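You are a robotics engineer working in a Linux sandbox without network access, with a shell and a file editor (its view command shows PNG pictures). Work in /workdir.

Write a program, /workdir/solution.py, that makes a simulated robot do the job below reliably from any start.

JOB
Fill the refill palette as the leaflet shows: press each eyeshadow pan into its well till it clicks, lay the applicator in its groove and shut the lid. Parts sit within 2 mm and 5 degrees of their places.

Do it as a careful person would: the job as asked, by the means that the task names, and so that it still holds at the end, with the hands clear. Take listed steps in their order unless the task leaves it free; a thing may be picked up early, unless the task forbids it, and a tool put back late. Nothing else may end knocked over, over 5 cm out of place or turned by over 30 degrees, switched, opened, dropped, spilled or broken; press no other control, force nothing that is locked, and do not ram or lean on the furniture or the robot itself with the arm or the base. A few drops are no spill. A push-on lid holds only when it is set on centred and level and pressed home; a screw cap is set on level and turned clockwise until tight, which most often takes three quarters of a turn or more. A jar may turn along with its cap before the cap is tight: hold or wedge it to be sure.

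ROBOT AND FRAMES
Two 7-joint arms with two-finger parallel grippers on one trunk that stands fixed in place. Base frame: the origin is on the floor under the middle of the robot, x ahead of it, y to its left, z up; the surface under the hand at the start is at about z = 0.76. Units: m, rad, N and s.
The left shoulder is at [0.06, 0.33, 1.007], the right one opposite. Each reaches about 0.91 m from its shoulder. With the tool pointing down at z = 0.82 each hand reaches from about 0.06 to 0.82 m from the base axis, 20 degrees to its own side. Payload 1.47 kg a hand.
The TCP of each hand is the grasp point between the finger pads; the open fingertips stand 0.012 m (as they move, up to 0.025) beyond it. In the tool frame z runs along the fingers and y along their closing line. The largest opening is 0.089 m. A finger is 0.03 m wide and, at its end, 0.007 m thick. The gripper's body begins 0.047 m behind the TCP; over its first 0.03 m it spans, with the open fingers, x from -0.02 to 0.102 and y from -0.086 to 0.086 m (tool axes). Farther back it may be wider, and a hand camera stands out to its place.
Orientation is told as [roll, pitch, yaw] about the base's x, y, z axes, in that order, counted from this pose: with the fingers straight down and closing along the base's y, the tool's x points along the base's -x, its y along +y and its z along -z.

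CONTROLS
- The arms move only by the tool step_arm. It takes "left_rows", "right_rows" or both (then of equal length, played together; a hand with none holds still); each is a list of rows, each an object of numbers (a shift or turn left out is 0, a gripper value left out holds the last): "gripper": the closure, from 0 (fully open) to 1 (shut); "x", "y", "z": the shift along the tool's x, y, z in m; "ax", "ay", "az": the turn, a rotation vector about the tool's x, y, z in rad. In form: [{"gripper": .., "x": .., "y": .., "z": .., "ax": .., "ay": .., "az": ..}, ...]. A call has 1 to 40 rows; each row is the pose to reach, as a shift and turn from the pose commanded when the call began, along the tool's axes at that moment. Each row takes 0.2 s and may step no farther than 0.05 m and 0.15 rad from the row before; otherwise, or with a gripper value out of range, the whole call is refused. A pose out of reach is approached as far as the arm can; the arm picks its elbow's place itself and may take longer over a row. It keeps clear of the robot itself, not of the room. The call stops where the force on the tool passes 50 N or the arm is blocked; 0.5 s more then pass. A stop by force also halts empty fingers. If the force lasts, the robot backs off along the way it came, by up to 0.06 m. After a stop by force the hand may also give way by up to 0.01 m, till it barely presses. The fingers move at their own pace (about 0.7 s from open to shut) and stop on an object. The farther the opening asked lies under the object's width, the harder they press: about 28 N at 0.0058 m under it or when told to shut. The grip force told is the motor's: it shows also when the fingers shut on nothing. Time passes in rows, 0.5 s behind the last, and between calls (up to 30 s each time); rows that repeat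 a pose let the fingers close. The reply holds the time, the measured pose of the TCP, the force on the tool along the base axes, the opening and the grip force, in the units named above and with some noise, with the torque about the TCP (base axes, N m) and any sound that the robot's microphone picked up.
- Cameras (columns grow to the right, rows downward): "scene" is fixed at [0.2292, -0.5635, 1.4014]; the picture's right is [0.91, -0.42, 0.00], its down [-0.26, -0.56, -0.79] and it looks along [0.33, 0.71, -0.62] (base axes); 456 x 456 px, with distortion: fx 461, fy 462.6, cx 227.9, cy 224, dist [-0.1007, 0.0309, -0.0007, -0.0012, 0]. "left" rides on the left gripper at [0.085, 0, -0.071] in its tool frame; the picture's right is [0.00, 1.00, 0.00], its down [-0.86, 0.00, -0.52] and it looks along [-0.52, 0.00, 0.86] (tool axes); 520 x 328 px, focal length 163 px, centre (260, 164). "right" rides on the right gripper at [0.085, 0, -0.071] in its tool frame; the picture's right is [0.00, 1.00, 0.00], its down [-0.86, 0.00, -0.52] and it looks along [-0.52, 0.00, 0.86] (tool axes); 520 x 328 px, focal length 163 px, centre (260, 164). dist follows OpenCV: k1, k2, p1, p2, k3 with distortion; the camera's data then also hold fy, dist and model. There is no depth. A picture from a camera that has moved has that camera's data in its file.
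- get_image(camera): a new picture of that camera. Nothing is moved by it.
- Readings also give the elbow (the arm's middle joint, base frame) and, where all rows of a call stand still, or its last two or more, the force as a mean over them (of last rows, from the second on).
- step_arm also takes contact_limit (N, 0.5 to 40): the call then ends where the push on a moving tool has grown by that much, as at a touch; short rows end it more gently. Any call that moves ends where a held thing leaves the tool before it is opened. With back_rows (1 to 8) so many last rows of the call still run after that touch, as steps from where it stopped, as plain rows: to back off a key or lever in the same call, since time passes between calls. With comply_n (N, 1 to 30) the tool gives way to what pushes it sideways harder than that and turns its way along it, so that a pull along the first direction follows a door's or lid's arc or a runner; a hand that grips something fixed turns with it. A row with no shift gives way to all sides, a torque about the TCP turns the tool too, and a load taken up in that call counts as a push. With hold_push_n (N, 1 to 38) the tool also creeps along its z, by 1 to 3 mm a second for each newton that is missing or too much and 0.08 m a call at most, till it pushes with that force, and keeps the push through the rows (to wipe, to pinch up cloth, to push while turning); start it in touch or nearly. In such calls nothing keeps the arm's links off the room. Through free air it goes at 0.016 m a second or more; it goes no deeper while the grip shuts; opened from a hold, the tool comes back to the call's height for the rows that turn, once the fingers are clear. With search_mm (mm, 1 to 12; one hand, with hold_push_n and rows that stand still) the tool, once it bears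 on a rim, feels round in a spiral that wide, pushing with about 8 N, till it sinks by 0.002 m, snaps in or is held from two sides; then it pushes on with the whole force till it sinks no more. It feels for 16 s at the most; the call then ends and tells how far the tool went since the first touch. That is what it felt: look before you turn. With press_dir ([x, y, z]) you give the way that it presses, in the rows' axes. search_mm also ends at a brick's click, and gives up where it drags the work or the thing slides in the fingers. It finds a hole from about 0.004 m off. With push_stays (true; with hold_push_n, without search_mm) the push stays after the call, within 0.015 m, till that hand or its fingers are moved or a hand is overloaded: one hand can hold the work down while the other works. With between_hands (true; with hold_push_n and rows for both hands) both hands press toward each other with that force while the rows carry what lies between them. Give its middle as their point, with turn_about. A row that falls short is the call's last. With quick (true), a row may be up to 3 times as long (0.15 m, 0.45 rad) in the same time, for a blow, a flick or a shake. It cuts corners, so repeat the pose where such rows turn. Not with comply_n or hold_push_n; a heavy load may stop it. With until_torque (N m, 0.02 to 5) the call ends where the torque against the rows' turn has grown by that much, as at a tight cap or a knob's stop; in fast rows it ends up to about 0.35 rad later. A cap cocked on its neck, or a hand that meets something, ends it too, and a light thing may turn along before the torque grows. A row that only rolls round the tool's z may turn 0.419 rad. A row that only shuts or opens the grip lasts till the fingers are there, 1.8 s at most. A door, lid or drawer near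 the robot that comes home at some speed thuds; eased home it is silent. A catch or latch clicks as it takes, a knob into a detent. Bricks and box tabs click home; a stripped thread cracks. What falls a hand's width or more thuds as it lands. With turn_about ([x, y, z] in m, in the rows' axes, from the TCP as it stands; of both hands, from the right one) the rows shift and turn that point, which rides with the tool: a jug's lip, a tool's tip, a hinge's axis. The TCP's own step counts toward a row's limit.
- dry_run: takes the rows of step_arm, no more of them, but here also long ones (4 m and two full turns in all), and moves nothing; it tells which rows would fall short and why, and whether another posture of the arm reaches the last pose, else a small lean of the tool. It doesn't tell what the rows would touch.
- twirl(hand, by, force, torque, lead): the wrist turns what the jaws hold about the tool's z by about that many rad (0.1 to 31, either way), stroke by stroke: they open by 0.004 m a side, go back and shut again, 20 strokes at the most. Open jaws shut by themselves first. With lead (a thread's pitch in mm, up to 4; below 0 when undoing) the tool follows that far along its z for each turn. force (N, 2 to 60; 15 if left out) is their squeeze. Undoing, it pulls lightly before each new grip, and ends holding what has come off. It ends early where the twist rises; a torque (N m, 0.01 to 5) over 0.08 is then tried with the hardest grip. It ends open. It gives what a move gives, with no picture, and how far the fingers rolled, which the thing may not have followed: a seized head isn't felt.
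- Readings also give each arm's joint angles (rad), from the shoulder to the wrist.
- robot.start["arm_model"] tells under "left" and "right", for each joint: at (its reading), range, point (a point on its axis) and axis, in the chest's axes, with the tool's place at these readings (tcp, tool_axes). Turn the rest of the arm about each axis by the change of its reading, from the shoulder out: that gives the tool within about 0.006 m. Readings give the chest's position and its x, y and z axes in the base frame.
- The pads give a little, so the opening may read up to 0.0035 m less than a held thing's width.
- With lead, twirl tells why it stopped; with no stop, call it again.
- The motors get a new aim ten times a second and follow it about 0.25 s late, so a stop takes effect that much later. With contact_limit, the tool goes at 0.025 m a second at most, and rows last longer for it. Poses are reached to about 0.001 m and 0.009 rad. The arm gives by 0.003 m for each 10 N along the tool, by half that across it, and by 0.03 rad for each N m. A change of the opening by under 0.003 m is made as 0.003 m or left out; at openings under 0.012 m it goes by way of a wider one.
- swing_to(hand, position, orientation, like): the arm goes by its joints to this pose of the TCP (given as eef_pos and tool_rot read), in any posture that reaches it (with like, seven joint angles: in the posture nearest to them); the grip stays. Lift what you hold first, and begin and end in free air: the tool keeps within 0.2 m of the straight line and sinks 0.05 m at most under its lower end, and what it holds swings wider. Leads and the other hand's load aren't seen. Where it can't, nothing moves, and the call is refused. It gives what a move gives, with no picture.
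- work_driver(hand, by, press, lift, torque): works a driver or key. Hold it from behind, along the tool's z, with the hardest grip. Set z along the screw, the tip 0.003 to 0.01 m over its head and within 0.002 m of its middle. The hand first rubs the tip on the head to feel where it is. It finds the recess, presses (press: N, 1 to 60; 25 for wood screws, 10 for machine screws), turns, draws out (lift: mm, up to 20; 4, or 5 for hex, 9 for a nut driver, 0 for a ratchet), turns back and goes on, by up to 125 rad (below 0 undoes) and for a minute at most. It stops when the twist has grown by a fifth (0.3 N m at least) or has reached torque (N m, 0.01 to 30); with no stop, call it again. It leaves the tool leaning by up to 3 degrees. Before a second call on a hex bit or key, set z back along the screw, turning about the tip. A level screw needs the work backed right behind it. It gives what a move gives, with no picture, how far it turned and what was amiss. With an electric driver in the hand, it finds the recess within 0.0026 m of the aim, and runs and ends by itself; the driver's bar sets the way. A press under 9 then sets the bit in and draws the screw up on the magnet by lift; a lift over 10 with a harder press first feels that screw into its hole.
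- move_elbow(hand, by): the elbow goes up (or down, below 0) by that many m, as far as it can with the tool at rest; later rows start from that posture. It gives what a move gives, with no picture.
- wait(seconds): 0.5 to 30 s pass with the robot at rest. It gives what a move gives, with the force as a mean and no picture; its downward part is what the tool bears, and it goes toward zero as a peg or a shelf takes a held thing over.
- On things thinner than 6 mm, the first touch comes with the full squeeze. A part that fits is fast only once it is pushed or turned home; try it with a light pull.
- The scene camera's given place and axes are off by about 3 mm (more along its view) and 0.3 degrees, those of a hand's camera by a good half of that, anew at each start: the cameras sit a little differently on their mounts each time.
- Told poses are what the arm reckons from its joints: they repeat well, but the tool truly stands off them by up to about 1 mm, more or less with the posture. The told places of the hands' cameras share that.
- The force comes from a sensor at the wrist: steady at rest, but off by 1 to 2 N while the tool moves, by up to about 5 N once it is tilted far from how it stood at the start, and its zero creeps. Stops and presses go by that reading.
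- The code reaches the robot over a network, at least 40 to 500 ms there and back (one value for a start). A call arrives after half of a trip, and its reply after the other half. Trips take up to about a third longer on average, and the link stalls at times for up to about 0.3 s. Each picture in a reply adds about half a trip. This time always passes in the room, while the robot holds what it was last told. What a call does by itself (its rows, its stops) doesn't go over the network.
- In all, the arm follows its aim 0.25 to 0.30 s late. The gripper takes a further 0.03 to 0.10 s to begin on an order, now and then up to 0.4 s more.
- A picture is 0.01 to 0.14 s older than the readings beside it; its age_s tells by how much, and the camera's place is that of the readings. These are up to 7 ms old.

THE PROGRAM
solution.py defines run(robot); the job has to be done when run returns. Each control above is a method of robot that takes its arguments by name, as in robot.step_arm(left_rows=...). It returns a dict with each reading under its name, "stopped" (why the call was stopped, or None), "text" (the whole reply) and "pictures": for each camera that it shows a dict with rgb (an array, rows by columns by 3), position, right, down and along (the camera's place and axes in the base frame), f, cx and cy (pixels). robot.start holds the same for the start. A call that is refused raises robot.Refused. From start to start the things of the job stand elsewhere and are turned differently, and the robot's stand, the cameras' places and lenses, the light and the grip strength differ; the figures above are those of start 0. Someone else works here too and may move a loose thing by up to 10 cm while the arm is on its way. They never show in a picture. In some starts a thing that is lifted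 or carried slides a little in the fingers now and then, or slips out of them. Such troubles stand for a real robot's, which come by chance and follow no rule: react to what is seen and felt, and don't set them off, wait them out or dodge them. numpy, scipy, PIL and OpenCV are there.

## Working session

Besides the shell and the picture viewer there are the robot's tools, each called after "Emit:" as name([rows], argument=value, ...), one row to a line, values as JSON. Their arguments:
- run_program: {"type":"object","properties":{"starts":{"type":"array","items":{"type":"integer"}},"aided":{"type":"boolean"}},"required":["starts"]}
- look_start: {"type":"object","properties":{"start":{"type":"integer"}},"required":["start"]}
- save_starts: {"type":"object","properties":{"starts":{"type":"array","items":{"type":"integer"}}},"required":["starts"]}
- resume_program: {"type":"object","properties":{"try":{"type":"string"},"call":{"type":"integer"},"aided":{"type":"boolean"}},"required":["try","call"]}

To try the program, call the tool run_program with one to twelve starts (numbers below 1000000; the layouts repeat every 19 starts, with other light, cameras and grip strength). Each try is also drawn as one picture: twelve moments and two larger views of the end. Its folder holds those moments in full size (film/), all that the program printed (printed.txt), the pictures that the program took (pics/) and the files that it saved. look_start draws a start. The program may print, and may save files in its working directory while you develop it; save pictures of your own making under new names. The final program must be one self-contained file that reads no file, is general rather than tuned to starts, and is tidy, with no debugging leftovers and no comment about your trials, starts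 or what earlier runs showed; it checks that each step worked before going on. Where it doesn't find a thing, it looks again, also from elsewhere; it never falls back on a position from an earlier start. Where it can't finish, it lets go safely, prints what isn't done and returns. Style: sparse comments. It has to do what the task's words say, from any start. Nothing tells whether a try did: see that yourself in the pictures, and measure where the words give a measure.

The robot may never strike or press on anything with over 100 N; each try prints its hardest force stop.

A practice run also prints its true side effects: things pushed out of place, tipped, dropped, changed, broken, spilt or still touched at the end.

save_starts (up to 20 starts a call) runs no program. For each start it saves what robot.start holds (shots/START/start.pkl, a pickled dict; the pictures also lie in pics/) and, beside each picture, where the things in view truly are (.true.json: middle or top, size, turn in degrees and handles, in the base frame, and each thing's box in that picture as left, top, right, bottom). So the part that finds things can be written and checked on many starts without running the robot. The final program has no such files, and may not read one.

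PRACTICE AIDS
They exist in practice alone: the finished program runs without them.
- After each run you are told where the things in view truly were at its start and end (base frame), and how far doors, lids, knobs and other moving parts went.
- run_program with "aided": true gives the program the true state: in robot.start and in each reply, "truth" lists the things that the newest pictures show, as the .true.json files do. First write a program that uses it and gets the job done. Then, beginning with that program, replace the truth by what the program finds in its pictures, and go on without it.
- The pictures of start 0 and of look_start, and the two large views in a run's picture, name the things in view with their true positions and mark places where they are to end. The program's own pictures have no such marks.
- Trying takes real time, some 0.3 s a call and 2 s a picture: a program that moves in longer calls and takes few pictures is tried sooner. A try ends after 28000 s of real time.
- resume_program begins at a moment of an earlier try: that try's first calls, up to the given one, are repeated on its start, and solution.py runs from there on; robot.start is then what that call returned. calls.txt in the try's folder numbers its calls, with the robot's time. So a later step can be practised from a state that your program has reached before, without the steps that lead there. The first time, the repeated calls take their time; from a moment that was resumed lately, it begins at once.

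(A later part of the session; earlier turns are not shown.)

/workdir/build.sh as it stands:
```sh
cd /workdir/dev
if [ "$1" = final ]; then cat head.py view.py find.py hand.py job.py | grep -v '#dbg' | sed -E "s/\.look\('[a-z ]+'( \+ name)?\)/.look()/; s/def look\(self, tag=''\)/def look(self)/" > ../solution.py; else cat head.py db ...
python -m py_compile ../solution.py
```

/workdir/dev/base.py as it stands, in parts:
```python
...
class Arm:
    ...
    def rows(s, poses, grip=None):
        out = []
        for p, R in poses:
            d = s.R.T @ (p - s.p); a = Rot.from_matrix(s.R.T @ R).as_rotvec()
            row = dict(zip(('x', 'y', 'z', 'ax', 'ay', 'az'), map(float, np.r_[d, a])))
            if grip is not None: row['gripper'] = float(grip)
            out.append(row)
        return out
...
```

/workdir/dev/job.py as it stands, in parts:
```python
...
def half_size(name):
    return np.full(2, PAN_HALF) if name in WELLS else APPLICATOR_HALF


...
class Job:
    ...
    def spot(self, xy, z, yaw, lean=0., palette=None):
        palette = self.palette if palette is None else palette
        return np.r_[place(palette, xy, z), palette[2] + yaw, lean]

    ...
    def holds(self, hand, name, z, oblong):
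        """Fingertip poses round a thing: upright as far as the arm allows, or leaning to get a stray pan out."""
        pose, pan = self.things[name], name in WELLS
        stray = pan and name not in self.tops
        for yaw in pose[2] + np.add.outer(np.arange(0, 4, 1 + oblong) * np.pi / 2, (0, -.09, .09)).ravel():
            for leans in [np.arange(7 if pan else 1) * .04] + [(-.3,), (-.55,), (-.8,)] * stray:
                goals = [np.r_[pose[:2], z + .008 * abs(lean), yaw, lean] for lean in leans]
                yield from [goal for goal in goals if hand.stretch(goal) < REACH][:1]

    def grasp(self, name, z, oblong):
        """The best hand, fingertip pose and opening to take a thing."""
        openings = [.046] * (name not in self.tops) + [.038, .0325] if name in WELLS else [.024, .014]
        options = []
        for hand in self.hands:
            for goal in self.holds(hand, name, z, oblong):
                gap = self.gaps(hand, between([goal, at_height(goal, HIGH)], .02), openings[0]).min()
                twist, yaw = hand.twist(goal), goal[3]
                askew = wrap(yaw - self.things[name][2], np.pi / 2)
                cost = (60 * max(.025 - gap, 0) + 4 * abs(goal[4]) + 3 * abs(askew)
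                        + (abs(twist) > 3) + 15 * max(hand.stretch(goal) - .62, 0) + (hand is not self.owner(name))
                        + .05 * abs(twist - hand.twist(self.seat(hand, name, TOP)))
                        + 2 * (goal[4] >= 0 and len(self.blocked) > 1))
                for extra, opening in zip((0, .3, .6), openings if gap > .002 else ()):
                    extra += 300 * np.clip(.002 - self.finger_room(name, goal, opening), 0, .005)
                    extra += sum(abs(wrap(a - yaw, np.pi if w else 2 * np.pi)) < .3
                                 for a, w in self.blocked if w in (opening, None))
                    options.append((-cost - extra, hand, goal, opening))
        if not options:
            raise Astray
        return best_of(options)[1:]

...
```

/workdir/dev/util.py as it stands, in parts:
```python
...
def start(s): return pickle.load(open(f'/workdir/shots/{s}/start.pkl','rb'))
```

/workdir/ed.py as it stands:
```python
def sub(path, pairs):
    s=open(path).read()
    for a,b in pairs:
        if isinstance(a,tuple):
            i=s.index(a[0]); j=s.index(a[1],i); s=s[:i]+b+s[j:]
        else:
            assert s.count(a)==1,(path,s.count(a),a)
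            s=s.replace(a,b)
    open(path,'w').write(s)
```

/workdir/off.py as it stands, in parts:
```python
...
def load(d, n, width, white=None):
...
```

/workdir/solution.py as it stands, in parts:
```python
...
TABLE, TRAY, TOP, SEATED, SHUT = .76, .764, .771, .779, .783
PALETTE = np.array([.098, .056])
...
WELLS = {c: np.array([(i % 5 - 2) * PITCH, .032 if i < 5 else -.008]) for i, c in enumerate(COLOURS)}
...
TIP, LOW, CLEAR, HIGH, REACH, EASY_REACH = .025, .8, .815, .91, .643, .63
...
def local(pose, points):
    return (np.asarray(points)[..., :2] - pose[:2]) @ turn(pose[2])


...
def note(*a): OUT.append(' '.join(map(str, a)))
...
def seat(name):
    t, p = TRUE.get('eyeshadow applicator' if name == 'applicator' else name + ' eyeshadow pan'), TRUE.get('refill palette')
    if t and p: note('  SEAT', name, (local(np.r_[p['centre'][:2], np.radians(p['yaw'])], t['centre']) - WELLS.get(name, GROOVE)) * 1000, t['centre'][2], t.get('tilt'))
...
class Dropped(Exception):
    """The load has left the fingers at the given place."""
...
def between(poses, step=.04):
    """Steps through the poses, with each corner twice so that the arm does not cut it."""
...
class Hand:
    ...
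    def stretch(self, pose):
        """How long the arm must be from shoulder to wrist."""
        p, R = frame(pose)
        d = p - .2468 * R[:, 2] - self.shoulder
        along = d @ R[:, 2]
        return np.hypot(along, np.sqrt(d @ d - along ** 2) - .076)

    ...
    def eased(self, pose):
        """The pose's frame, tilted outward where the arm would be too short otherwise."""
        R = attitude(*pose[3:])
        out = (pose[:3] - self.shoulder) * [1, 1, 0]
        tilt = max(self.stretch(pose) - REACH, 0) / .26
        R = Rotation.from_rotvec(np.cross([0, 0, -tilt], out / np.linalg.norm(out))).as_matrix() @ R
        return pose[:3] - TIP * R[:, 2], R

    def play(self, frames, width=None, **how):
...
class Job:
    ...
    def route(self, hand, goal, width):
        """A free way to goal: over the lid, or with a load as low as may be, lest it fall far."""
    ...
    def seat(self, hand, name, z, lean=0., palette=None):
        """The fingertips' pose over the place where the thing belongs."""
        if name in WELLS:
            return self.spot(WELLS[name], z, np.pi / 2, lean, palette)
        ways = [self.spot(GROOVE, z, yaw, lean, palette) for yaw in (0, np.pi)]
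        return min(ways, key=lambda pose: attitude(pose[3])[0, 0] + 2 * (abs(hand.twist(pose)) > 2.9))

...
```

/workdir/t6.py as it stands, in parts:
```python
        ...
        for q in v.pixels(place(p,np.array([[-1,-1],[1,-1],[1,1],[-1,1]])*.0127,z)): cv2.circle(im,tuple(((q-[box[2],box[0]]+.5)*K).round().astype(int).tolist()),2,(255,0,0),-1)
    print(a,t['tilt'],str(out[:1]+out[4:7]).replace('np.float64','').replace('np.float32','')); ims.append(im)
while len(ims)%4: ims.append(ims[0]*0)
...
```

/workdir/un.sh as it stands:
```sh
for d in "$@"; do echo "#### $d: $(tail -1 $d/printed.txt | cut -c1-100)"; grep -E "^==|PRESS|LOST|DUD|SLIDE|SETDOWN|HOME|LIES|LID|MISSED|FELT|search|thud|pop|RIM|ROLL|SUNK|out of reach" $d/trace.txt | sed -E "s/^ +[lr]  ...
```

```bash
cd /workdir && python - <<'E'
import glob,cv2,numpy as np,os
fs=sorted(glob.glob('runs/050_start4025/pics/*.png'))[9:]
ims=[]
for f in fs[:88]:
    im=cv2.resize(cv2.imread(f)[20:280,120:400],(140,130),interpolation=cv2.INTER_AREA); cv2.putText(im,os.path.basename(f)[:5],(2,10),0,.4,(0,0,255),1); ims.append(im)
cv2.imwrite('v/a.png',np.vstack([np.hstack(ims[i:i+11]) for i in range(0,len(ims),11)]))
E
```

```text
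(no output)
```

View /workdir/v/a.png

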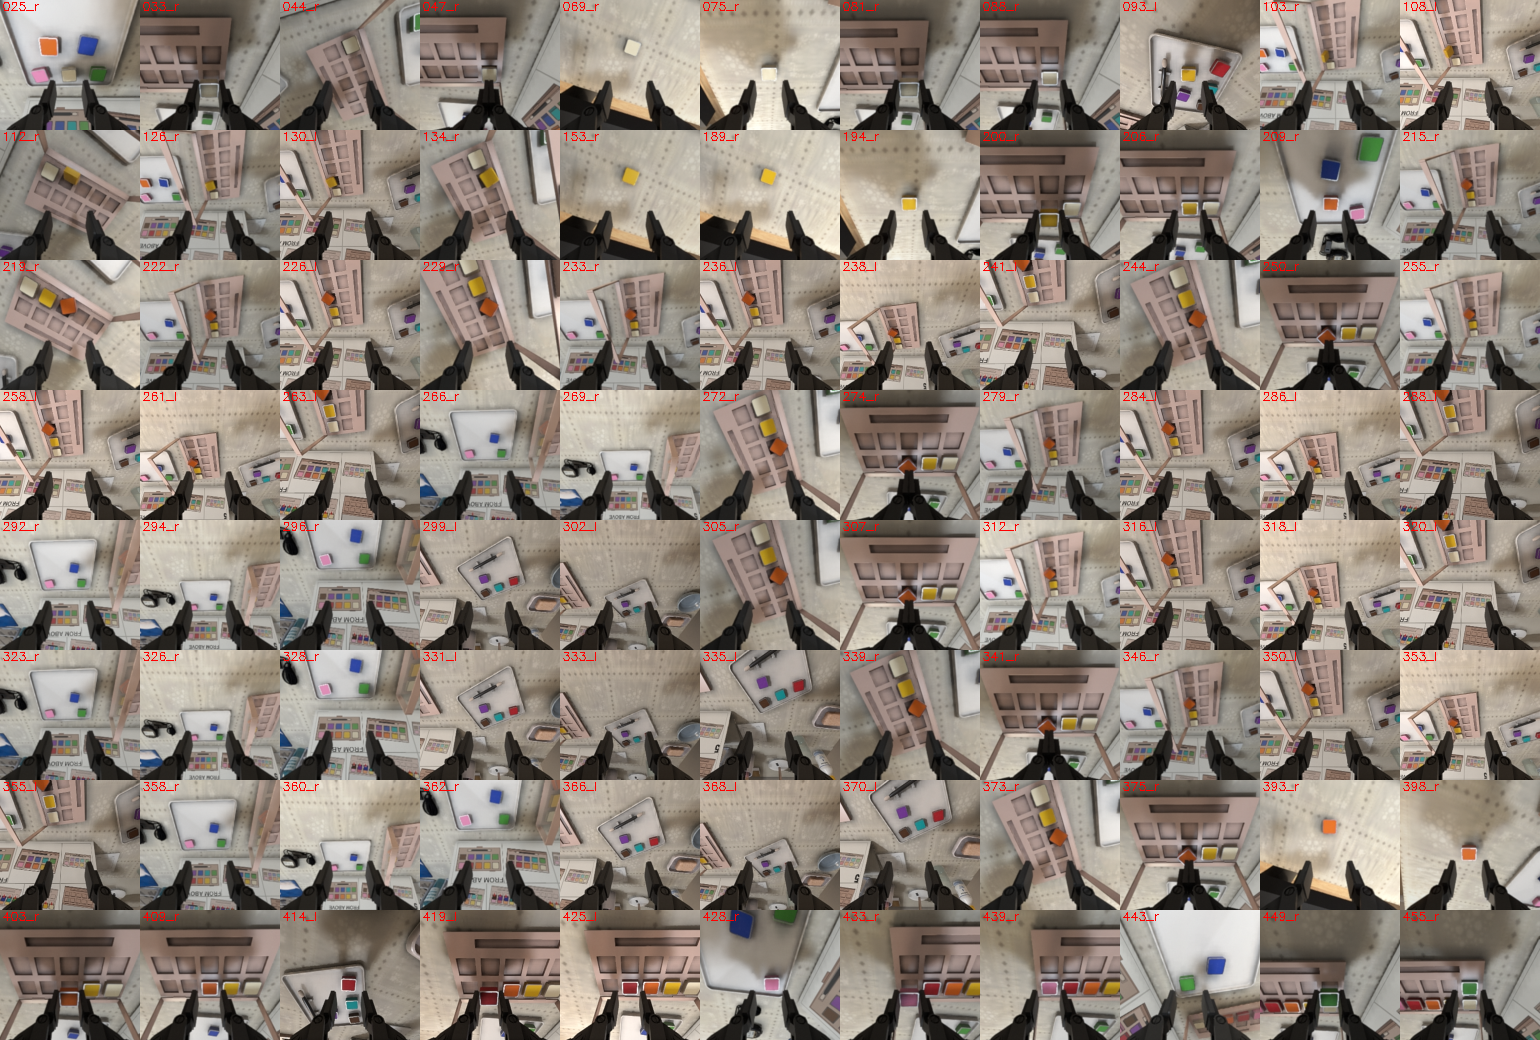

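```bash
cd /workdir && cat dev/x5.py; awk '$4=="get_image"{printf "%s:%s ",$1,$2}' runs/050_start4025/calls.txt | cut -c1-600; echo; ls runs/050_start4025/pics/*.png | sed 's/.*\///;s/.png//' | tr '\n' ' ' | cut -c1-500
```

```text
_init, _attempt = Job.__init__, Job.attempt
def init(self, robot):
    if 'arm_model' not in robot.start:
        print('no arm model', list(robot.start)[:30])
    _init(self, robot)
def _work(self):
    self.filled = list(PLACES)[:NFILLED]
    name = list(PLACES)[NFILLED]
    self.lifted.add(name)
    self.survey()
    for n in self.filled: self.things.pop(n, None)
    self.tops.pop(name)
    self.first = True
    self.fill(name)
    if name == 'applicator': self.shut_lid()
def attempt(self, name):
    if self.first: self.fallen, self.first = True, False
    return _attempt(self, name)
Job.__init__, Job.work, Job.attempt = init, _work, attempt
6:15.9 7:16.2 10:19.5 11:19.8 14:47.9 17:56.5 19:61.1 25:76.0 33:95.2 35:101.7 52:136.8 57:147.8 62:159.7 68:169.3 72:183.5 80:203.5 84:225.9 87:243.4 99:271.9 102:288.0 105:305.0 122:350.0 154:427.1 159:438.2 164:449.9 170:459.4 172:463.7 178:481.2 181:498.9 184:508.8 187:525.1 190:541.9 193:550.7 196:566.6 198:576.5 200:587.2 203:604.5 208:619.4 213:629.2 216:645.2 218:656.0 220:666.7 223:681.8 225:691.2 228:706.6 230:713.0 235:722.8 239:742.9 241:752.9 243:763.6 246:779.1 248:788.4 250:797.9 253:812.7 255:822.2 258:838.5 260:844.8 265:854.5 268:870.4 270:880.6 272:891.6 275:907.2 277:917.0 

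000_left 000_right 000_scene 008_left 009_right 013_left 014_right 018_left 022_right 025_right 033_right 044_right 047_right 069_right 075_right 081_right 088_right 093_left 103_right 108_left 112_right 126_right 130_left 134_right 153_right 189_right 194_right 200_right 206_right 209_right 215_right 219_right 222_right 226_left 229_right 233_right 236_left 238_left 241_left 244_right 250_right 255_right 258_left 261_left 263_left 266_right 269_right 272_right 274_right 279_right 284_left 286_l
```

```bash
cd /workdir && sh build.sh && (cat dev/x5.py; echo "NFILLED = 2") >> solution.py
```

```text
(no output)
```

Emit:
resume_program(try="050_start4025", call=181, aided=true)

```text
start 4025: the program ran to its end; ended at 2219 s after 387 calls; force stops 0; side effects: none; picture: runs/055_start4025/film.png
truly, at the start (base frame, m): refill palette middle [0.566, -0.022, 0.765], turned -172.0 degrees; eyeshadow applicator middle [0.578, 0.205, 0.775], turned -62.0 degrees; cream eyeshadow pan middle [0.654, -0.232, 0.77], turned -85.0 degrees; yellow eyeshadow pan middle [0.605, 0.253, 0.77], turned -52.0 degrees; orange eyeshadow pan middle [0.6, -0.264, 0.77], turned -92.0 degrees; red eyeshadow pan middle [0.641, 0.301, 0.77], turned -73.0 degrees; pink eyeshadow pan middle [0.655, -0.287, 0.77], turned -78.0 degrees; green eyeshadow pan middle [0.652, -0.177, 0.77], turned -92.0 degrees; teal eyeshadow pan middle [0.667, 0.252, 0.77], turned -66.0 degrees; blue eyeshadow pan middle [0.599, -0.204, 0.77], turned -99.0 degrees; purple eyeshadow pan middle [0.633, 0.2, 0.77], turned -73.0 degrees; brown eyeshadow pan middle [0.692, 0.203, 0.77], turned -59.0 degrees; refill palette lid middle [0.577, -0.101, 0.823], turned to 105.0 degrees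 (shut 0.0, open 105.0); right refill tray middle [0.606, -0.234, 0.765], turned -89.0 degrees; stopwatch lanyard middle [0.583, -0.389, 0.763]; whistle middle [0.589, -0.416, 0.769], turned -100.0 degrees
truly, at the end (base frame, m): refill palette middle [0.566, -0.023, 0.765], turned -172.0 degrees; eyeshadow applicator middle [0.578, 0.205, 0.775], turned -62.0 degrees; cream eyeshadow pan middle [0.644, -0.045, 0.773], turned -172.0 degrees; yellow eyeshadow pan middle [0.607, -0.05, 0.773], turned 98.0 degrees; orange eyeshadow pan middle [0.571, -0.055, 0.773], turned -172.0 degrees; red eyeshadow pan middle [0.641, 0.301, 0.77], turned -73.0 degrees; green eyeshadow pan middle [0.652, -0.177, 0.77], turned -92.0 degrees; teal eyeshadow pan middle [0.667, 0.252, 0.77], turned -66.0 degrees; purple eyeshadow pan middle [0.633, 0.2, 0.77], turned -73.0 degrees; brown eyeshadow pan middle [0.692, 0.203, 0.77], turned -59.0 degrees; whistle middle [0.589, -0.416, 0.769], turned -100.0 degrees; little powder bowl middle [0.61, 0.46, 0.776], turned -90.0 degrees; stopwatch middle [0.622, -0.467, 0.769], turned -94.0 degrees; knotted lanyard hank middle [0.618, -0.382, 0.767], turned -98.0 degrees; right refill tray middle [0.606, -0.234, 0.765], turned -89.0 degrees; left refill tray middle [0.624, 0.23, 0.765], turned -62.0 degrees
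truly, parts that move: refill palette lid turns from 0 (shut) to 105 (open) degrees: 105 at the start, 105 to 105 on the way, 105 at the end
All pans and the applicator are in, and the lid is shut.
```

```bash
cd /workdir; grep -E "OVER|HOME|FELT|DUD|MISSED|HELD|SETDOWN|PRESS|TRUTH|found orange" runs/055_start4025/trace.txt | sed 's/np.float64//g' | cut -c1-130 | head -70; python - <<'E'
import pickle
L=pickle.load(open('/workdir/runs/055_start4025/log.pkl','rb'))
for tag,r in L:
    if tag.startswith('over'):
        print([t for t in r['truth'] if 'orange' in t['name']]); break
E
```

```text
  found orange [571.8 -68.1  50. ] err [ 4.8 -6.1  3. ] 0.8329544157512372
  found orange [567.4 -67.1  50. ] err [ 0.4 -5.1  3. ] OVER [(0.95), (0.63), (0.43)]
  DUD orange
  found orange [570.2 -63.   40. ] err [ 3.2 -1.  -7. ] 0.39763052409894106
  found orange [567.2 -65.1  50. ] err [ 0.2 -3.1  3. ] OVER [(0.9), (0.61), (0.43)]
  DUD orange
  found orange [590.9 -51.5  10. ] err [ 23.9  10.5 -37. ] 0.24366834726220019
  found orange [569.7 -62.4  60. ] err [ 2.7 -0.4 13. ] OVER [(0.67), (0.42), (0.43)]
  HOME orange 783.7 []
  DUD orange
  found orange [591.9 -48.3  10. ] err [ 24.9  13.7 -37. ] 0.2779731689511593
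  found orange [572.5 -62.   60. ] err [ 5.5  0.  13. ] OVER [(0.36), (0.34), (0.35)]
  HOME orange 783.6 []
  DUD orange
  found orange [591.9 -48.3  10. ] err [ 24.9  13.7 -36. ] 0.2684291708386837
  found orange [569.3 -55.   70. ] err [ 2.3  7.  24. ] OVER [(0.32), (0.32), (0.38)]
  HOME orange 783.5 []
  FELT it 774.7
  DUD orange
  found orange [590.5 -46.5   0. ] err [23.5 15.5 44. ] 0.22214574296254605
  found orange [571.4 -60.8  70. ] err [ 4.4  1.2 24. ] OVER [(0.45), (0.34), (0.41)]
  HOME orange 783.6 []
  FELT it 780.0
  MISSED orange -8.7 -0.8
  DUD orange
  found orange [591.9 -48.3  10. ] err [ 24.9  13.7 -37. ] 0.25118378737505725
  found orange [572.5 -62.   60. ] err [ 5.5  0.  13. ] OVER [(0.42), (0.34), (0.39)]
  HOME orange 783.6 []
  DUD orange
  found orange [590.5 -48.    0. ] err [24.5 14.  42. ] 0.2063119965780254
  found orange [571.4 -62.3  70. ] err [ 5.4 -0.3 22. ] OVER [(0.47), (0.32), (0.37)]
  HOME orange 783.5 []
  DUD orange
  found orange [590.9 -51.5  10. ] err [ 24.9  10.5 -38. ] 0.23146178138287635
  found orange [569.7 -62.4  60. ] err [ 3.7 -0.4 12. ] OVER [(0.73), (0.45), (0.43)]
  HOME orange 783.6 []
  DUD orange
  found orange [590.5 -48.    0. ] err [24.5 14.  42. ] 0.17563466233507272
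  found orange [571.4 -62.3  70. ] err [ 5.4 -0.3 22. ] OVER [(0.5), (0.33), (0.35)]
  HOME orange 783.6 []
  DUD orange
  found orange [590.5 -48.    0. ] err [24.5 14.  42. ] 0.25204229068057965
  found orange [571.4 -62.3  70. ] err [ 5.4 -0.3 22. ] OVER [(0.51), (0.36), (0.39)]
  HOME orange 783.6 []
  DUD orange
  found orange [592.2 -49.8  10. ] err [ 26.2  12.2 -38. ] 0.2802715171275634
  found orange [568.8 -55.3  80. ] err [ 2.8  6.7 32. ] OVER [(0.35), (0.31), (0.35)]
  HOME orange 783.7 []
  FELT it 784.5
  HELD orange [-1.   0.  -7.1]
  SETDOWN 768.1 False False
  TRUTH orange eyeshadow pan [0.567, -0.062, 0.779] -> [0.404, -0.207, 0.766] -117.0 0 
  found orange [ 403.5 -207.3   60. ] err [-0.5 -0.3 -3. ] OVER [(1.08), (0.94), (0.51)]
  FELT it 772.3
  found orange [ 402.  -207.3   63.1] err [-3.  -0.3  0. ] 0.92
  HELD orange [-0.5 -0.  -5.9]
  PRESS orange right -0.7 ['snap']
[{'name': 'orange eyeshadow pan', 'centre': [0.567, -0.062, 0.778], 'size': [0.028, 0.028, 0.013], 'yaw': -133.0, 'tilt': 11, 'foot_top_z': [0.768, 0.788]}]
```

```bash
cd /workdir && python - <<'E'
from ed import sub
sub('dev/job.py', [("""                yield from [goal for goal in goals if hand.stretch(goal) < REACH][:1]
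""", """                yield from [goal for goal in goals if hand.stretch(goal) < REACH][:1]
        # By the hinge the lid may leave room only for a grip along the rows.
        xy = local(self.palette, pose)
        goal = self.spot((xy[0], min(xy[1], .035)), z, np.pi / 2)
        if stray and (abs(xy) < PALETTE).all() and hand.stretch(goal) < REACH:
            yield goal
"""),
("""                for extra, opening in zip((0, .3, .6), openings if gap > .002 else ()):
""", """                span = 2 * half_size(name)[1] * (np.cos(askew) + abs(np.sin(askew)))
                for extra, opening in zip((0, .3, .6), [w for w in openings if gap > .002 and w > span + .002]):
""")])
E
sh build.sh && (cat dev/x5.py; echo "NFILLED = 2") >> solution.py; python -c "
import numpy as np; print(.028*(np.cos(.09)+np.sin(.09))+.002)"
```

```text
0.03240327590188015
```

Emit:
resume_program(try="050_start4025", call=181, aided=true)

```text
start 4025: the program ran to its end; ended at 658 s after 57 calls; force stops 0; side effects: none; picture: runs/056_start4025/film.png
truly, at the start (base frame, m): refill palette middle [0.566, -0.022, 0.765], turned -172.0 degrees; eyeshadow applicator middle [0.578, 0.205, 0.775], turned -62.0 degrees; cream eyeshadow pan middle [0.654, -0.232, 0.77], turned -85.0 degrees; yellow eyeshadow pan middle [0.605, 0.253, 0.77], turned -52.0 degrees; orange eyeshadow pan middle [0.6, -0.264, 0.77], turned -92.0 degrees; red eyeshadow pan middle [0.641, 0.301, 0.77], turned -73.0 degrees; pink eyeshadow pan middle [0.655, -0.287, 0.77], turned -78.0 degrees; green eyeshadow pan middle [0.652, -0.177, 0.77], turned -92.0 degrees; teal eyeshadow pan middle [0.667, 0.252, 0.77], turned -66.0 degrees; blue eyeshadow pan middle [0.599, -0.204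, 0.77], turned -99.0 degrees; purple eyeshadow pan middle [0.633, 0.2, 0.77], turned -73.0 degrees; brown eyeshadow pan middle [0.692, 0.203, 0.77], turned -59.0 degrees; refill palette lid middle [0.577, -0.101, 0.823], turned to 105.0 degrees (shut 0.0, open 105.0); right refill tray middle [0.606, -0.234, 0.765], turned -89.0 degrees; stopwatch lanyard middle [0.583, -0.389, 0.763]; whistle middle [0.589, -0.416, 0.769], turned -100.0 degrees
truly, at the end (base frame, m): refill palette middle [0.566, -0.023, 0.765], turned -172.0 degrees; eyeshadow applicator middle [0.578, 0.205, 0.775], turned -62.0 degrees; cream eyeshadow pan middle [0.644, -0.045, 0.773], turned -172.0 degrees; yellow eyeshadow pan middle [0.607, -0.049, 0.773], turned 98.0 degrees; orange eyeshadow pan middle [0.57, -0.054, 0.773], turned -172.0 degrees; red eyeshadow pan middle [0.641, 0.301, 0.77], turned -73.0 degrees; pink eyeshadow pan middle [0.655, -0.287, 0.77], turned -78.0 degrees; green eyeshadow pan middle [0.652, -0.177, 0.77], turned -92.0 degrees; teal eyeshadow pan middle [0.667, 0.252, 0.77], turned -66.0 degrees; blue eyeshadow pan middle [0.599, -0.204, 0.77], turned -99.0 degrees; purple eyeshadow pan middle [0.633, 0.2, 0.77], turned -73.0 degrees; brown eyeshadow pan middle [0.692, 0.203, 0.77], turned -59.0 degrees; stopwatch lanyard middle [0.574, -0.46, 0.762]; stopwatch lanyard middle [0.578, -0.452, 0.763]; stopwatch lanyard middle [0.583, -0.389, 0.763]; whistle middle [0.589, -0.416, 0.769], turned -100.0 degrees
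truly, parts that move: refill palette lid turns from 0 (shut) to 105 (open) degrees: 105 at the start, 105 to 105 on the way, 105 at the end
All pans and the applicator are in, and the lid is shut.
```

```bash
cd /workdir; grep -E "OVER|HOME|FELT|DUD|MISSED|HELD|SETDOWN|PRESS|TRUTH|found orange" runs/056_start4025/trace.txt | sed 's/np.float64//g' | cut -c1-130 | head -40
```

```text
  found orange [571.8 -67.4  50. ] err [ 4.8 -5.4  3. ] 0.82731877669237
  found orange [567.4 -66.4  50. ] err [ 0.4 -4.4  3. ] OVER [(0.93), (0.66), (0.44)]
  FELT it 785.7
  HELD orange [-4.8 -0.  -7.7]
  SETDOWN 769.2 False False
  TRUTH orange eyeshadow pan [0.567, -0.062, 0.778] -> [0.404, -0.2, 0.766] -140.0 0 
  found orange [ 403.6 -200.7   40. ] err [-0.4 -0.7  0. ] OVER [(1.07), (0.92), (0.47)]
  FELT it 772.1
  found orange [ 401.6 -199.5   39.2] err [-2.4  0.5 -0.8] 0.94
  HELD orange [-0.9 -0.  -5.8]
  PRESS orange right -0.4 ['snap']
  TRUTH orange eyeshadow pan [0.57, -0.061, 0.795] -> [0.57, -0.054, 0.773] -172.0 0 
```

```bash
cd /workdir && sh build.sh && cp -r dev dev_bak10
```

```text
(no output)
```

Emit:
resume_program(try="050_start5003", call=19)

```text
start 5003: the program ran to its end; ended at 574 s after 228 calls; force stops 0; side effects: none; picture: runs/057_start5003/film.png
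truly, at the start (base frame, m): refill palette middle [0.644, 0.011, 0.765], turned 176.0 degrees; eyeshadow applicator middle [0.644, 0.229, 0.775], turned -99.0 degrees; cream eyeshadow pan middle [0.696, -0.235, 0.77], turned -92.0 degrees; yellow eyeshadow pan middle [0.694, 0.251, 0.77], turned -89.0 degrees; orange eyeshadow pan middle [0.639, -0.26, 0.77], turned -99.0 degrees; red eyeshadow pan middle [0.751, 0.267, 0.77], turned -110.0 degrees; pink eyeshadow pan middle [0.691, -0.29, 0.77], turned -85.0 degrees; green eyeshadow pan middle [0.702, -0.18, 0.77], turned -99.0 degrees; teal eyeshadow pan middle [0.742, 0.212, 0.77], turned -103.0 degrees; blue eyeshadow pan middle [0.646, -0.2, 0.77], turned -106.0 degrees; purple eyeshadow pan middle [0.684, 0.192, 0.77], turned -110.0 degrees; brown eyeshadow pan middle [0.733, 0.158, 0.77], turned -96.0 degrees; refill palette lid middle [0.638, -0.069, 0.823], turned to 105.0 degrees (shut 0.0, open 105.0); right refill tray middle [0.648, -0.23, 0.765], turned -96.0 degrees; little powder bowl middle [0.66, 0.46, 0.776], turned -90.0 degrees; stopwatch lanyard middle [0.633, -0.389, 0.763]
truly, at the end (base frame, m): refill palette middle [0.622, 0.009, 0.765], turned -174.0 degrees; eyeshadow applicator middle [0.617, 0.051, 0.77], turned -174.0 degrees; cream eyeshadow pan middle [0.699, -0.015, 0.773], turned -84.0 degrees; yellow eyeshadow pan middle [0.662, -0.019, 0.773], turned -84.0 degrees; orange eyeshadow pan middle [0.625, -0.023, 0.773], turned -84.0 degrees; red eyeshadow pan middle [0.588, -0.026, 0.773], turned -174.0 degrees; pink eyeshadow pan middle [0.552, -0.03, 0.773], turned -84.0 degrees; green eyeshadow pan middle [0.694, 0.025, 0.773], turned -174.0 degrees; teal eyeshadow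 pan middle [0.658, 0.021, 0.773], turned -84.0 degrees; blue eyeshadow pan middle [0.621, 0.017, 0.773], turned -174.0 degrees; purple eyeshadow pan middle [0.584, 0.013, 0.773], turned -84.0 degrees; brown eyeshadow pan middle [0.547, 0.009, 0.773], turned -83.0 degrees; stopwatch lanyard middle [0.624, -0.46, 0.762]; stopwatch lanyard middle [0.628, -0.452, 0.763]; stopwatch lanyard middle [0.633, -0.389, 0.763]; whistle middle [0.639, -0.416, 0.769], turned -100.0 degrees
truly, parts that move: refill palette lid turns from 0 (shut) to 105 (open) degrees: 105 at the start, -0 to 105 on the way, -0 at the end; stopwatch reset button slides from 0 (shut) to 2 (open) mm: -0 at the start, -0 to -0 on the way, -0 at the end
All pans and the applicator are in, and the lid is shut.
```

```bash
cd /workdir && sh un.sh runs/057*; grep -E "found palette|SLIDE" runs/057*/trace.txt | head -10 | cut -c1-120
cat > dev/x9.py <<'E'


_press, _lay, _fill_done = Job.press_in, Job.lay_in, set()
def mishap(self, hand, name):
    if name in _fill_done: return
    _fill_done.add(name)
    rng = np.random.default_rng(int(abs(hand.robot.start['left_eef_pos'][0]) * 1e4) * 20 + len(_fill_done))
    if rng.random() < .45 and name in WELLS: return
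    goal = self.seat(hand, name, TOP + .024)
    steps = between([hand.pose, *self.route(hand, goal, hand.width)], .022)[1:]
    k = int(len(steps) * rng.uniform(.03, 1)) if rng.random() < .4 else max(len(steps) - rng.integers(2, 12), 1)
    note('  MISHAP', k, len(steps))
    hand.parked, w = False, hand.width
    while k > 20:
        hand.play([hand.eased(p) for p in steps[:15]]); steps, k = steps[15:], k - 15
    hand.load = None
    way = steps[:k + 3]
    hand.play([hand.eased(p) for p in way], [0] * k + [w + .008] * 40)
    raise Dropped(hand.pose[:2])
Job.press_in = lambda self, hand, name, *a: not mishap(self, hand, name) and _press(self, hand, name, *a)
Job.lay_in = lambda self, hand, name, *a: not mishap(self, hand, name) and _lay(self, hand, name, *a)
E
cat dev/x9.py >> solution.py
```

```text
#### runs/057_start5003: All pans and the applicator are in, and the lid is shut.
|cr SLIDE [-60. 0.] r-0.1 |ye l-0.3 |or @ r0.0 |re @ l-0.0 |pi r-0.3 |gr r-0.1 |te l0.0 |bl r0.2 |pu l0.2 |br l0.1 SLIDE [35. -0.] |ap LIES 1.0 0.5 SUNK 774.2 |li 0.7832 ['click']
  found palette [645.4  10.3 176.1] err None 770 666 0.88 0.2
  found palette [642.9  10.5 176. ] err None 759 727 0.95 1.4
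SLIDE [-60.   0.]
  found palette [549.7  17.1 185.7] err None 90 122 0.46 1.1
  found palette [548.8  29.6 186.5] err None 227 220 0.91 0.2
  found palette [552.9  28.5 186.5] err None 502 424 0.82 -0.2
  found palette [549.3  29.3 186.6] err None 621 525 0.92 0.4
  found palette [582.8  10.3 186.7] err None 623 497 0.86 0.4
  found palette [584.4  10.1 186.7] err None 692 675 0.94 1.4
  found palette [584.3   9.6 186.6] err None 725 650 0.89 1.6
```

Emit:
run_program(starts=[6001,6004,6005,6006,6009,6013], aided=true)

```text
start 6001: the program ran to its end; ended at 1350 s after 588 calls; force stops 0; side effects: none; picture: runs/058_start6001/film.png
truly, at the start (base frame, m): refill palette middle [0.566, -0.022, 0.765], turned -172.0 degrees; eyeshadow applicator middle [0.578, 0.205, 0.775], turned -62.0 degrees; cream eyeshadow pan middle [0.654, -0.232, 0.77], turned -85.0 degrees; yellow eyeshadow pan middle [0.605, 0.253, 0.77], turned -52.0 degrees; orange eyeshadow pan middle [0.6, -0.264, 0.77], turned -92.0 degrees; red eyeshadow pan middle [0.641, 0.301, 0.77], turned -73.0 degrees; pink eyeshadow pan middle [0.655, -0.287, 0.77], turned -78.0 degrees; green eyeshadow pan middle [0.652, -0.177, 0.77], turned -92.0 degrees; teal eyeshadow pan middle [0.667, 0.252, 0.77], turned -66.0 degrees; blue eyeshadow pan middle [0.599, -0.204, 0.77], turned -99.0 degrees; purple eyeshadow pan middle [0.633, 0.2, 0.77], turned -73.0 degrees; brown eyeshadow pan middle [0.692, 0.203, 0.77], turned -59.0 degrees; refill palette lid middle [0.577, -0.101, 0.823], turned to 105.0 degrees (shut 0.0, open 105.0); left refill tray middle [0.624, 0.23, 0.765], turned -62.0 degrees; right refill tray middle [0.606, -0.234, 0.765], turned -89.0 degrees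; stopwatch lanyard middle [0.583, -0.389, 0.763]
truly, at the end (base frame, m): refill palette middle [0.569, -0.017, 0.765], turned -175.0 degrees; eyeshadow applicator middle [0.565, 0.026, 0.77], turned -175.0 degrees; cream eyeshadow pan middle [0.646, -0.042, 0.773], turned 96.0 degrees; yellow eyeshadow pan middle [0.609, -0.045, 0.773], turned -84.0 degrees; orange eyeshadow pan middle [0.572, -0.049, 0.773], turned -85.0 degrees; red eyeshadow pan middle [0.535, -0.052, 0.773], turned -85.0 degrees; pink eyeshadow pan middle [0.499, -0.056, 0.773], turned 5.0 degrees; green eyeshadow pan middle [0.642, -0.002, 0.773], turned 95.0 degrees; teal eyeshadow pan middle [0.605, -0.005, 0.773], turned 96.0 degrees; blue eyeshadow pan middle [0.568, -0.009, 0.773], turned 95.0 degrees; purple eyeshadow pan middle [0.532, -0.012, 0.773], turned 5.0 degrees; brown eyeshadow pan middle [0.495, -0.016, 0.773], turned -84.0 degrees; stopwatch lanyard middle [0.574, -0.46, 0.762]; stopwatch lanyard middle [0.583, -0.389, 0.763]; whistle middle [0.589, -0.416, 0.769], turned -100.0 degrees; little powder bowl middle [0.61, 0.46, 0.776], turned -90.0 degrees
truly, parts that move: refill palette lid turns from 0 (shut) to 105 (open) degrees: 105 at the start, -0 to 105 on the way, -0 at the end
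All pans and the applicator are in, and the lid is shut.

start 6004: the program ran to its end; ended at 1182 s after 511 calls; force stops 0; side effects: none; picture: runs/058_start6004/film.png
truly, at the start (base frame, m): refill palette middle [0.513, 0.096, 0.765], turned 158.0 degrees; eyeshadow applicator middle [0.535, 0.297, 0.775], turned -72.0 degrees; cream eyeshadow pan middle [0.615, -0.147, 0.77], turned -89.0 degrees; yellow eyeshadow pan middle [0.569, 0.34, 0.77], turned -61.0 degrees; orange eyeshadow pan middle [0.56, -0.175, 0.77], turned -96.0 degrees; red eyeshadow pan middle [0.613, 0.381, 0.77], turned -82.0 degrees; pink eyeshadow pan middle [0.613, -0.202, 0.77], turned -82.0 degrees; green eyeshadow pan middle [0.617, -0.092, 0.77], turned -96.0 degrees; teal eyeshadow pan middle [0.63, 0.328, 0.77], turned -75.0 degrees; blue eyeshadow pan middle [0.562, -0.115, 0.77], turned -103.0 degrees; purple eyeshadow pan middle [0.588, 0.283, 0.77], turned -82.0 degrees; brown eyeshadow pan middle [0.647, 0.276, 0.77], turned -68.0 degrees; refill palette lid middle [0.483, 0.021, 0.823], turned to 105.0 degrees (shut 0.0, open 105.0); left refill tray middle [0.584, 0.313, 0.765], turned -72.0 degrees; right refill tray middle [0.567, -0.145, 0.765], turned -92.0 degrees; stopwatch lanyard middle [0.533, -0.289, 0.763]
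truly, at the end (base frame, m): refill palette middle [0.519, 0.089, 0.765], turned 156.0 degrees; eyeshadow applicator middle [0.535, 0.127, 0.77], turned -24.0 degrees; cream eyeshadow pan middle [0.574, 0.03, 0.773], turned -24.0 degrees; yellow eyeshadow pan middle [0.54, 0.045, 0.773], turned -114.0 degrees; orange eyeshadow pan middle [0.506, 0.06, 0.773], turned -114.0 degrees; red eyeshadow pan middle [0.472, 0.075, 0.773], turned -114.0 degrees; pink eyeshadow pan middle [0.439, 0.09, 0.773], turned 66.0 degrees; green eyeshadow pan middle [0.59, 0.066, 0.773], turned 156.0 degrees; teal eyeshadow pan middle [0.556, 0.081, 0.773], turned -114.0 degrees; blue eyeshadow pan middle [0.522, 0.097, 0.773], turned 66.0 degrees; purple eyeshadow pan middle [0.489, 0.112, 0.773], turned -114.0 degrees; brown eyeshadow pan middle [0.455, 0.127, 0.773], turned 66.0 degrees; stopwatch lanyard middle [0.524, -0.36, 0.762]; stopwatch lanyard middle [0.529, -0.352, 0.763]; whistle middle [0.539, -0.316, 0.769], turned -100.0 degrees; stopwatch middle [0.572, -0.367, 0.769], turned -94.0 degrees
truly, parts that move: refill palette lid turns from 0 (shut) to 105 (open) degrees: 105 at the start, -0 to 105 on the way, -0 at the end
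All pans and the applicator are in, and the lid is shut.

start 6005: the program ran to its end; ended at 839 s after 365 calls; force stops 0; side effects: none; picture: runs/058_start6005/film.png
truly, at the start (base frame, m): refill palette middle [0.558, 0.039, 0.765], turned 103.0 degrees; eyeshadow applicator middle [0.584, 0.262, 0.775], turned -86.0 degrees; cream eyeshadow pan middle [0.648, -0.189, 0.77], turned -86.0 degrees; yellow eyeshadow pan middle [0.627, 0.296, 0.77], turned -75.0 degrees; orange eyeshadow pan middle [0.594, -0.219, 0.77], turned -93.0 degrees; red eyeshadow pan middle [0.679, 0.325, 0.77], turned -96.0 degrees; pink eyeshadow pan middle [0.648, -0.244, 0.77], turned -79.0 degrees; green eyeshadow pan middle [0.648, -0.134, 0.77], turned -93.0 degrees; teal eyeshadow pan middle [0.683, 0.27, 0.77], turned -89.0 degrees; blue eyeshadow pan middle [0.594, -0.159, 0.77], turned -100.0 degrees; purple eyeshadow pan middle [0.632, 0.236, 0.77], turned -96.0 degrees; brown eyeshadow pan middle [0.688, 0.215, 0.77], turned -82.0 degrees; refill palette lid middle [0.48, 0.021, 0.823], turned to 105.0 degrees (shut 0.0, open 105.0); right refill tray middle [0.6, -0.189, 0.765], turned -90.0 degrees; little powder bowl middle [0.61, 0.51, 0.776], turned -90.0 degrees; stopwatch lanyard middle [0.583, -0.339, 0.763]
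truly, at the end (base frame, m): refill palette middle [0.546, 0.038, 0.765], turned 102.0 degrees; eyeshadow applicator middle [0.588, 0.047, 0.77], turned 102.0 degrees; cream eyeshadow pan middle [0.53, -0.041, 0.773], turned 12.0 degrees; yellow eyeshadow pan middle [0.522, -0.005, 0.773], turned -78.0 degrees; orange eyeshadow pan middle [0.514, 0.031, 0.773], turned 102.0 degrees; red eyeshadow pan middle [0.507, 0.067, 0.773], turned -78.0 degrees; pink eyeshadow pan middle [0.499, 0.103, 0.773], turned 13.0 degrees; green eyeshadow pan middle [0.569, -0.033, 0.773], turned -168.0 degrees; teal eyeshadow pan middle [0.562, 0.003, 0.773], turned -78.0 degrees; blue eyeshadow pan middle [0.554, 0.039, 0.773], turned -78.0 degrees; purple eyeshadow pan middle [0.546, 0.076, 0.773], turned -168.0 degrees; brown eyeshadow pan middle [0.538, 0.112, 0.773], turned -78.0 degrees; stopwatch lanyard middle [0.574, -0.41, 0.762]; stopwatch lanyard middle [0.579, -0.402, 0.763]; whistle middle [0.589, -0.366, 0.769], turned -100.0 degrees; stopwatch lanyard middle [0.583, -0.339, 0.763]
truly, parts that move: refill palette lid turns from 0 (shut) to 105 (open) degrees: 105 at the start, -0 to 105 on the way, -0 at the end
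All pans and the applicator are in, and the lid is shut.

start 6006: the program ran to its end; ended at 811 s after 325 calls; force stops 0; side effects: none; picture: runs/058_start6006/film.png
truly, at the start (base frame, m): refill palette middle [0.519, 0.044, 0.765], turned 37.0 degrees; eyeshadow applicator middle [0.521, 0.269, 0.775], turned -95.0 degrees; cream eyeshadow pan middle [0.602, -0.181, 0.77], turned -82.0 degrees; yellow eyeshadow pan middle [0.569, 0.294, 0.77], turned -85.0 degrees; orange eyeshadow pan middle [0.551, -0.216, 0.77], turned -89.0 degrees; red eyeshadow pan middle [0.625, 0.314, 0.77], turned -106.0 degrees; pink eyeshadow pan middle [0.607, -0.236, 0.77], turned -75.0 degrees; green eyeshadow pan middle [0.597, -0.127, 0.77], turned -89.0 degrees; teal eyeshadow pan middle [0.62, 0.259, 0.77], turned -99.0 degrees; blue eyeshadow pan middle [0.546, -0.156, 0.77], turned -96.0 degrees; purple eyeshadow pan middle [0.564, 0.234, 0.77], turned -106.0 degrees; brown eyeshadow pan middle [0.615, 0.205, 0.77], turned -92.0 degrees; refill palette lid middle [0.472, 0.108, 0.823], turned to 105.0 degrees (shut 0.0, open 105.0); left refill tray middle [0.572, 0.264, 0.765], turned -95.0 degrees; right refill tray middle [0.554, -0.186, 0.765], turned -85.0 degrees; stopwatch lanyard middle [0.533, -0.339, 0.763]
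truly, at the end (base frame, m): refill palette middle [0.509, 0.04, 0.765], turned 36.0 degrees; eyeshadow applicator middle [0.534, 0.007, 0.77], turned 36.0 degrees; cream eyeshadow pan middle [0.43, 0.023, 0.773], turned -55.0 degrees; yellow eyeshadow pan middle [0.46, 0.045, 0.773], turned 126.0 degrees; orange eyeshadow pan middle [0.49, 0.066, 0.773], turned -54.0 degrees; red eyeshadow pan middle [0.52, 0.088, 0.773], turned -144.0 degrees; pink eyeshadow pan middle [0.55, 0.11, 0.773], turned -54.0 degrees; green eyeshadow pan middle [0.454, -0.01, 0.773], turned -53.0 degrees; teal eyeshadow pan middle [0.484, 0.012, 0.773], turned -144.0 degrees; blue eyeshadow pan middle [0.514, 0.034, 0.773], turned -54.0 degrees; purple eyeshadow pan middle [0.544, 0.056, 0.773], turned 126.0 degrees; brown eyeshadow pan middle [0.574, 0.077, 0.773], turned -54.0 degrees; stopwatch lanyard middle [0.524, -0.41, 0.762]; stopwatch lanyard middle [0.529, -0.402, 0.763]; whistle middle [0.539, -0.366, 0.769], turned -100.0 degrees; stopwatch lanyard middle [0.533, -0.339, 0.763]
truly, parts that move: refill palette lid turns from 0 (shut) to 105 (open) degrees: 105 at the start, -0 to 105 on the way, -0 at the end
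All pans and the applicator are in, and the lid is shut.

start 6009: the program ran to its end; ended at 999 s after 415 calls; force stops 0; side effects: none; picture: runs/058_start6009/film.png
truly, at the start (base frame, m): refill palette middle [0.646, -0.014, 0.765], turned -79.0 degrees; eyeshadow applicator middle [0.641, 0.261, 0.775], turned -95.0 degrees; cream eyeshadow pan middle [0.703, -0.238, 0.77], turned -85.0 degrees; yellow eyeshadow pan middle [0.69, 0.287, 0.77], turned -84.0 degrees; orange eyeshadow pan middle [0.649, -0.269, 0.77], turned -92.0 degrees; red eyeshadow pan middle [0.746, 0.307, 0.77], turned -105.0 degrees; pink eyeshadow pan middle [0.704, -0.293, 0.77], turned -78.0 degrees; green eyeshadow pan middle [0.702, -0.183, 0.77], turned -92.0 degrees; teal eyeshadow pan middle [0.741, 0.252, 0.77], turned -98.0 degrees; blue eyeshadow pan middle [0.648, -0.209, 0.77], turned -99.0 degrees; purple eyeshadow pan middle [0.685, 0.227, 0.77], turned -105.0 degrees; brown eyeshadow pan middle [0.737, 0.198, 0.77], turned -91.0 degrees; little powder bowl middle [0.66, 0.46, 0.776], turned -90.0 degrees
truly, at the end (base frame, m): refill palette middle [0.617, -0.007, 0.765], turned -81.0 degrees; eyeshadow applicator middle [0.576, -0.014, 0.77], turned -81.0 degrees; cream eyeshadow pan middle [0.637, 0.071, 0.773], turned 9.0 degrees; yellow eyeshadow pan middle [0.643, 0.034, 0.773], turned -171.0 degrees; orange eyeshadow pan middle [0.649, -0.002, 0.773], turned 9.0 degrees; red eyeshadow pan middle [0.655, -0.039, 0.773], turned -81.0 degrees; pink eyeshadow pan middle [0.66, -0.075, 0.773], turned 99.0 degrees; green eyeshadow pan middle [0.598, 0.065, 0.773], turned -81.0 degrees; teal eyeshadow pan middle [0.604,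 0.028, 0.773], turned -171.0 degrees; blue eyeshadow pan middle [0.609, -0.008, 0.773], turned -81.0 degrees; purple eyeshadow pan middle [0.615, -0.045, 0.773], turned 99.0 degrees; brown eyeshadow pan middle [0.621, -0.082, 0.773], turned -171.0 degrees; stopwatch lanyard middle [0.624, -0.46, 0.762]; stopwatch lanyard middle [0.628, -0.452, 0.763]; stopwatch lanyard middle [0.633, -0.389, 0.763]; whistle middle [0.639, -0.416, 0.769], turned -100.0 degrees
truly, parts that move: refill palette lid turns from 0 (shut) to 105 (open) degrees: 105 at the start, -0 to 105 on the way, -0 at the end
All pans and the applicator are in, and the lid is shut.

start 6013: the program ran to its end; ended at 1327 s after 535 calls; force stops 0; side effects: none; picture: runs/058_start6013/film.png
truly, at the start (base frame, m): refill palette middle [0.609, 0.023, 0.765], turned 0.0 degrees; eyeshadow applicator middle [0.619, 0.274, 0.775], turned -105.0 degrees; cream eyeshadow pan middle [0.69, -0.197, 0.77], turned -95.0 degrees; yellow eyeshadow pan middle [0.671, 0.291, 0.77], turned -95.0 degrees; orange eyeshadow pan middle [0.632, -0.218, 0.77], turned -102.0 degrees; red eyeshadow pan middle [0.73, 0.3, 0.77], turned -116.0 degrees; pink eyeshadow pan middle [0.682, -0.251, 0.77], turned -88.0 degrees; green eyeshadow pan middle [0.699, -0.142, 0.77], turned -102.0 degrees; teal eyeshadow pan middle [0.716, 0.247, 0.77], turned -109.0 degrees; blue eyeshadow pan middle [0.642, -0.159, 0.77], turned -109.0 degrees; purple eyeshadow pan middle [0.656, 0.233, 0.77], turned -116.0 degrees; brown eyeshadow pan middle [0.701, 0.194, 0.77], turned -102.0 degrees; little powder bowl middle [0.66, 0.51, 0.776], turned -90.0 degrees; refill palette lid middle [0.61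, 0.103, 0.823], turned to 105.0 degrees (shut 0.0, open 105.0); right refill tray middle [0.643, -0.189, 0.765], turned -99.0 degrees
truly, at the end (base frame, m): refill palette middle [0.567, 0.025, 0.765], turned -2.0 degrees; eyeshadow applicator middle [0.547, -0.005, 0.775], turned -180.0 degrees; cream eyeshadow pan middle [0.495, 0.059, 0.773], turned -92.0 degrees; yellow eyeshadow pan middle [0.532, 0.058, 0.773], turned -3.0 degrees; orange eyeshadow pan middle [0.569, 0.057, 0.773], turned -92.0 degrees; red eyeshadow pan middle [0.606, 0.055, 0.773], turned 178.0 degrees; pink eyeshadow pan middle [0.643, 0.054, 0.773], turned -92.0 degrees; green eyeshadow pan middle [0.493, 0.02, 0.773], turned -92.0 degrees; teal eyeshadow pan middle [0.53, 0.018, 0.773], turned -92.0 degrees; blue eyeshadow pan middle [0.567, 0.017, 0.773], turned -92.0 degrees; purple eyeshadow pan middle [0.604, 0.015, 0.773], turned -92.0 degrees; brown eyeshadow pan middle [0.641, 0.014, 0.773], turned -92.0 degrees; stopwatch lanyard middle [0.624, -0.41, 0.762]; stopwatch lanyard middle [0.629, -0.402, 0.763]; whistle middle [0.639, -0.366, 0.769], turned -100.0 degrees; stopwatch lanyard middle [0.633, -0.339, 0.763]
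truly, parts that move: refill palette lid turns from 0 (shut) to 105 (open) degrees: 105 at the start, 104.9 to 105 on the way, 105 at the end
Traceback (most recent call last):
  File "solution.py", line 1237, in fill
    if self.attempt(name):
       ~~~~~~~~~~~~^^^^^^
  File "solution.py", line 1214, in attempt
    over = self.approach(name)
  File "solution.py", line 981, in approach
    hand, goal, opening = self.grasp(name, top - .006, name not in WELLS)
                          ~~~~~~~~~~^^^^^^^^^^^^^^^^^^^^^^^^^^^^^^^^^^^^^
  File "solution.py", line 975, in grasp
    raise Astray
<run_path>.Astray

During handling of the above exception, another exception occurred:

Traceback (most recent call last):
  File "solution.py", line 1330, in run
    job.work()
    ~~~~~~~~^^
  File "solution.py", line 1310, in work
    self.fill('applicator')
    ~~~~~~~~~^^^^^^^^^^^^^^
  File "solution.py", line 1251, in fill
    if not (self.fallen and self.uncover(name)):
                            ~~~~~~~~~~~~^^^^^^
  File "solution.py", line 906, in uncover
    self.slide(min((shift for shift in shifts if room(shift, thing) > .04 and shift @ back < 0), key=trouble))
    ~~~~~~~~~~^^^^^^^^^^^^^^^^^^^^^^^^^^^^^^^^^^^^^^^^^^^^^^^^^^^^^^^^^^^^^^^^^^^^^^^^^^^^^^^^^^^^^^^^^^^^^^^^
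  File "solution.py", line 937, in slide
    raise Unfinished('the palette could not be slid')
<run_path>.Unfinished: the palette could not be slid
Stopped: the palette could not be slid. Not done: applicator, lid.
```

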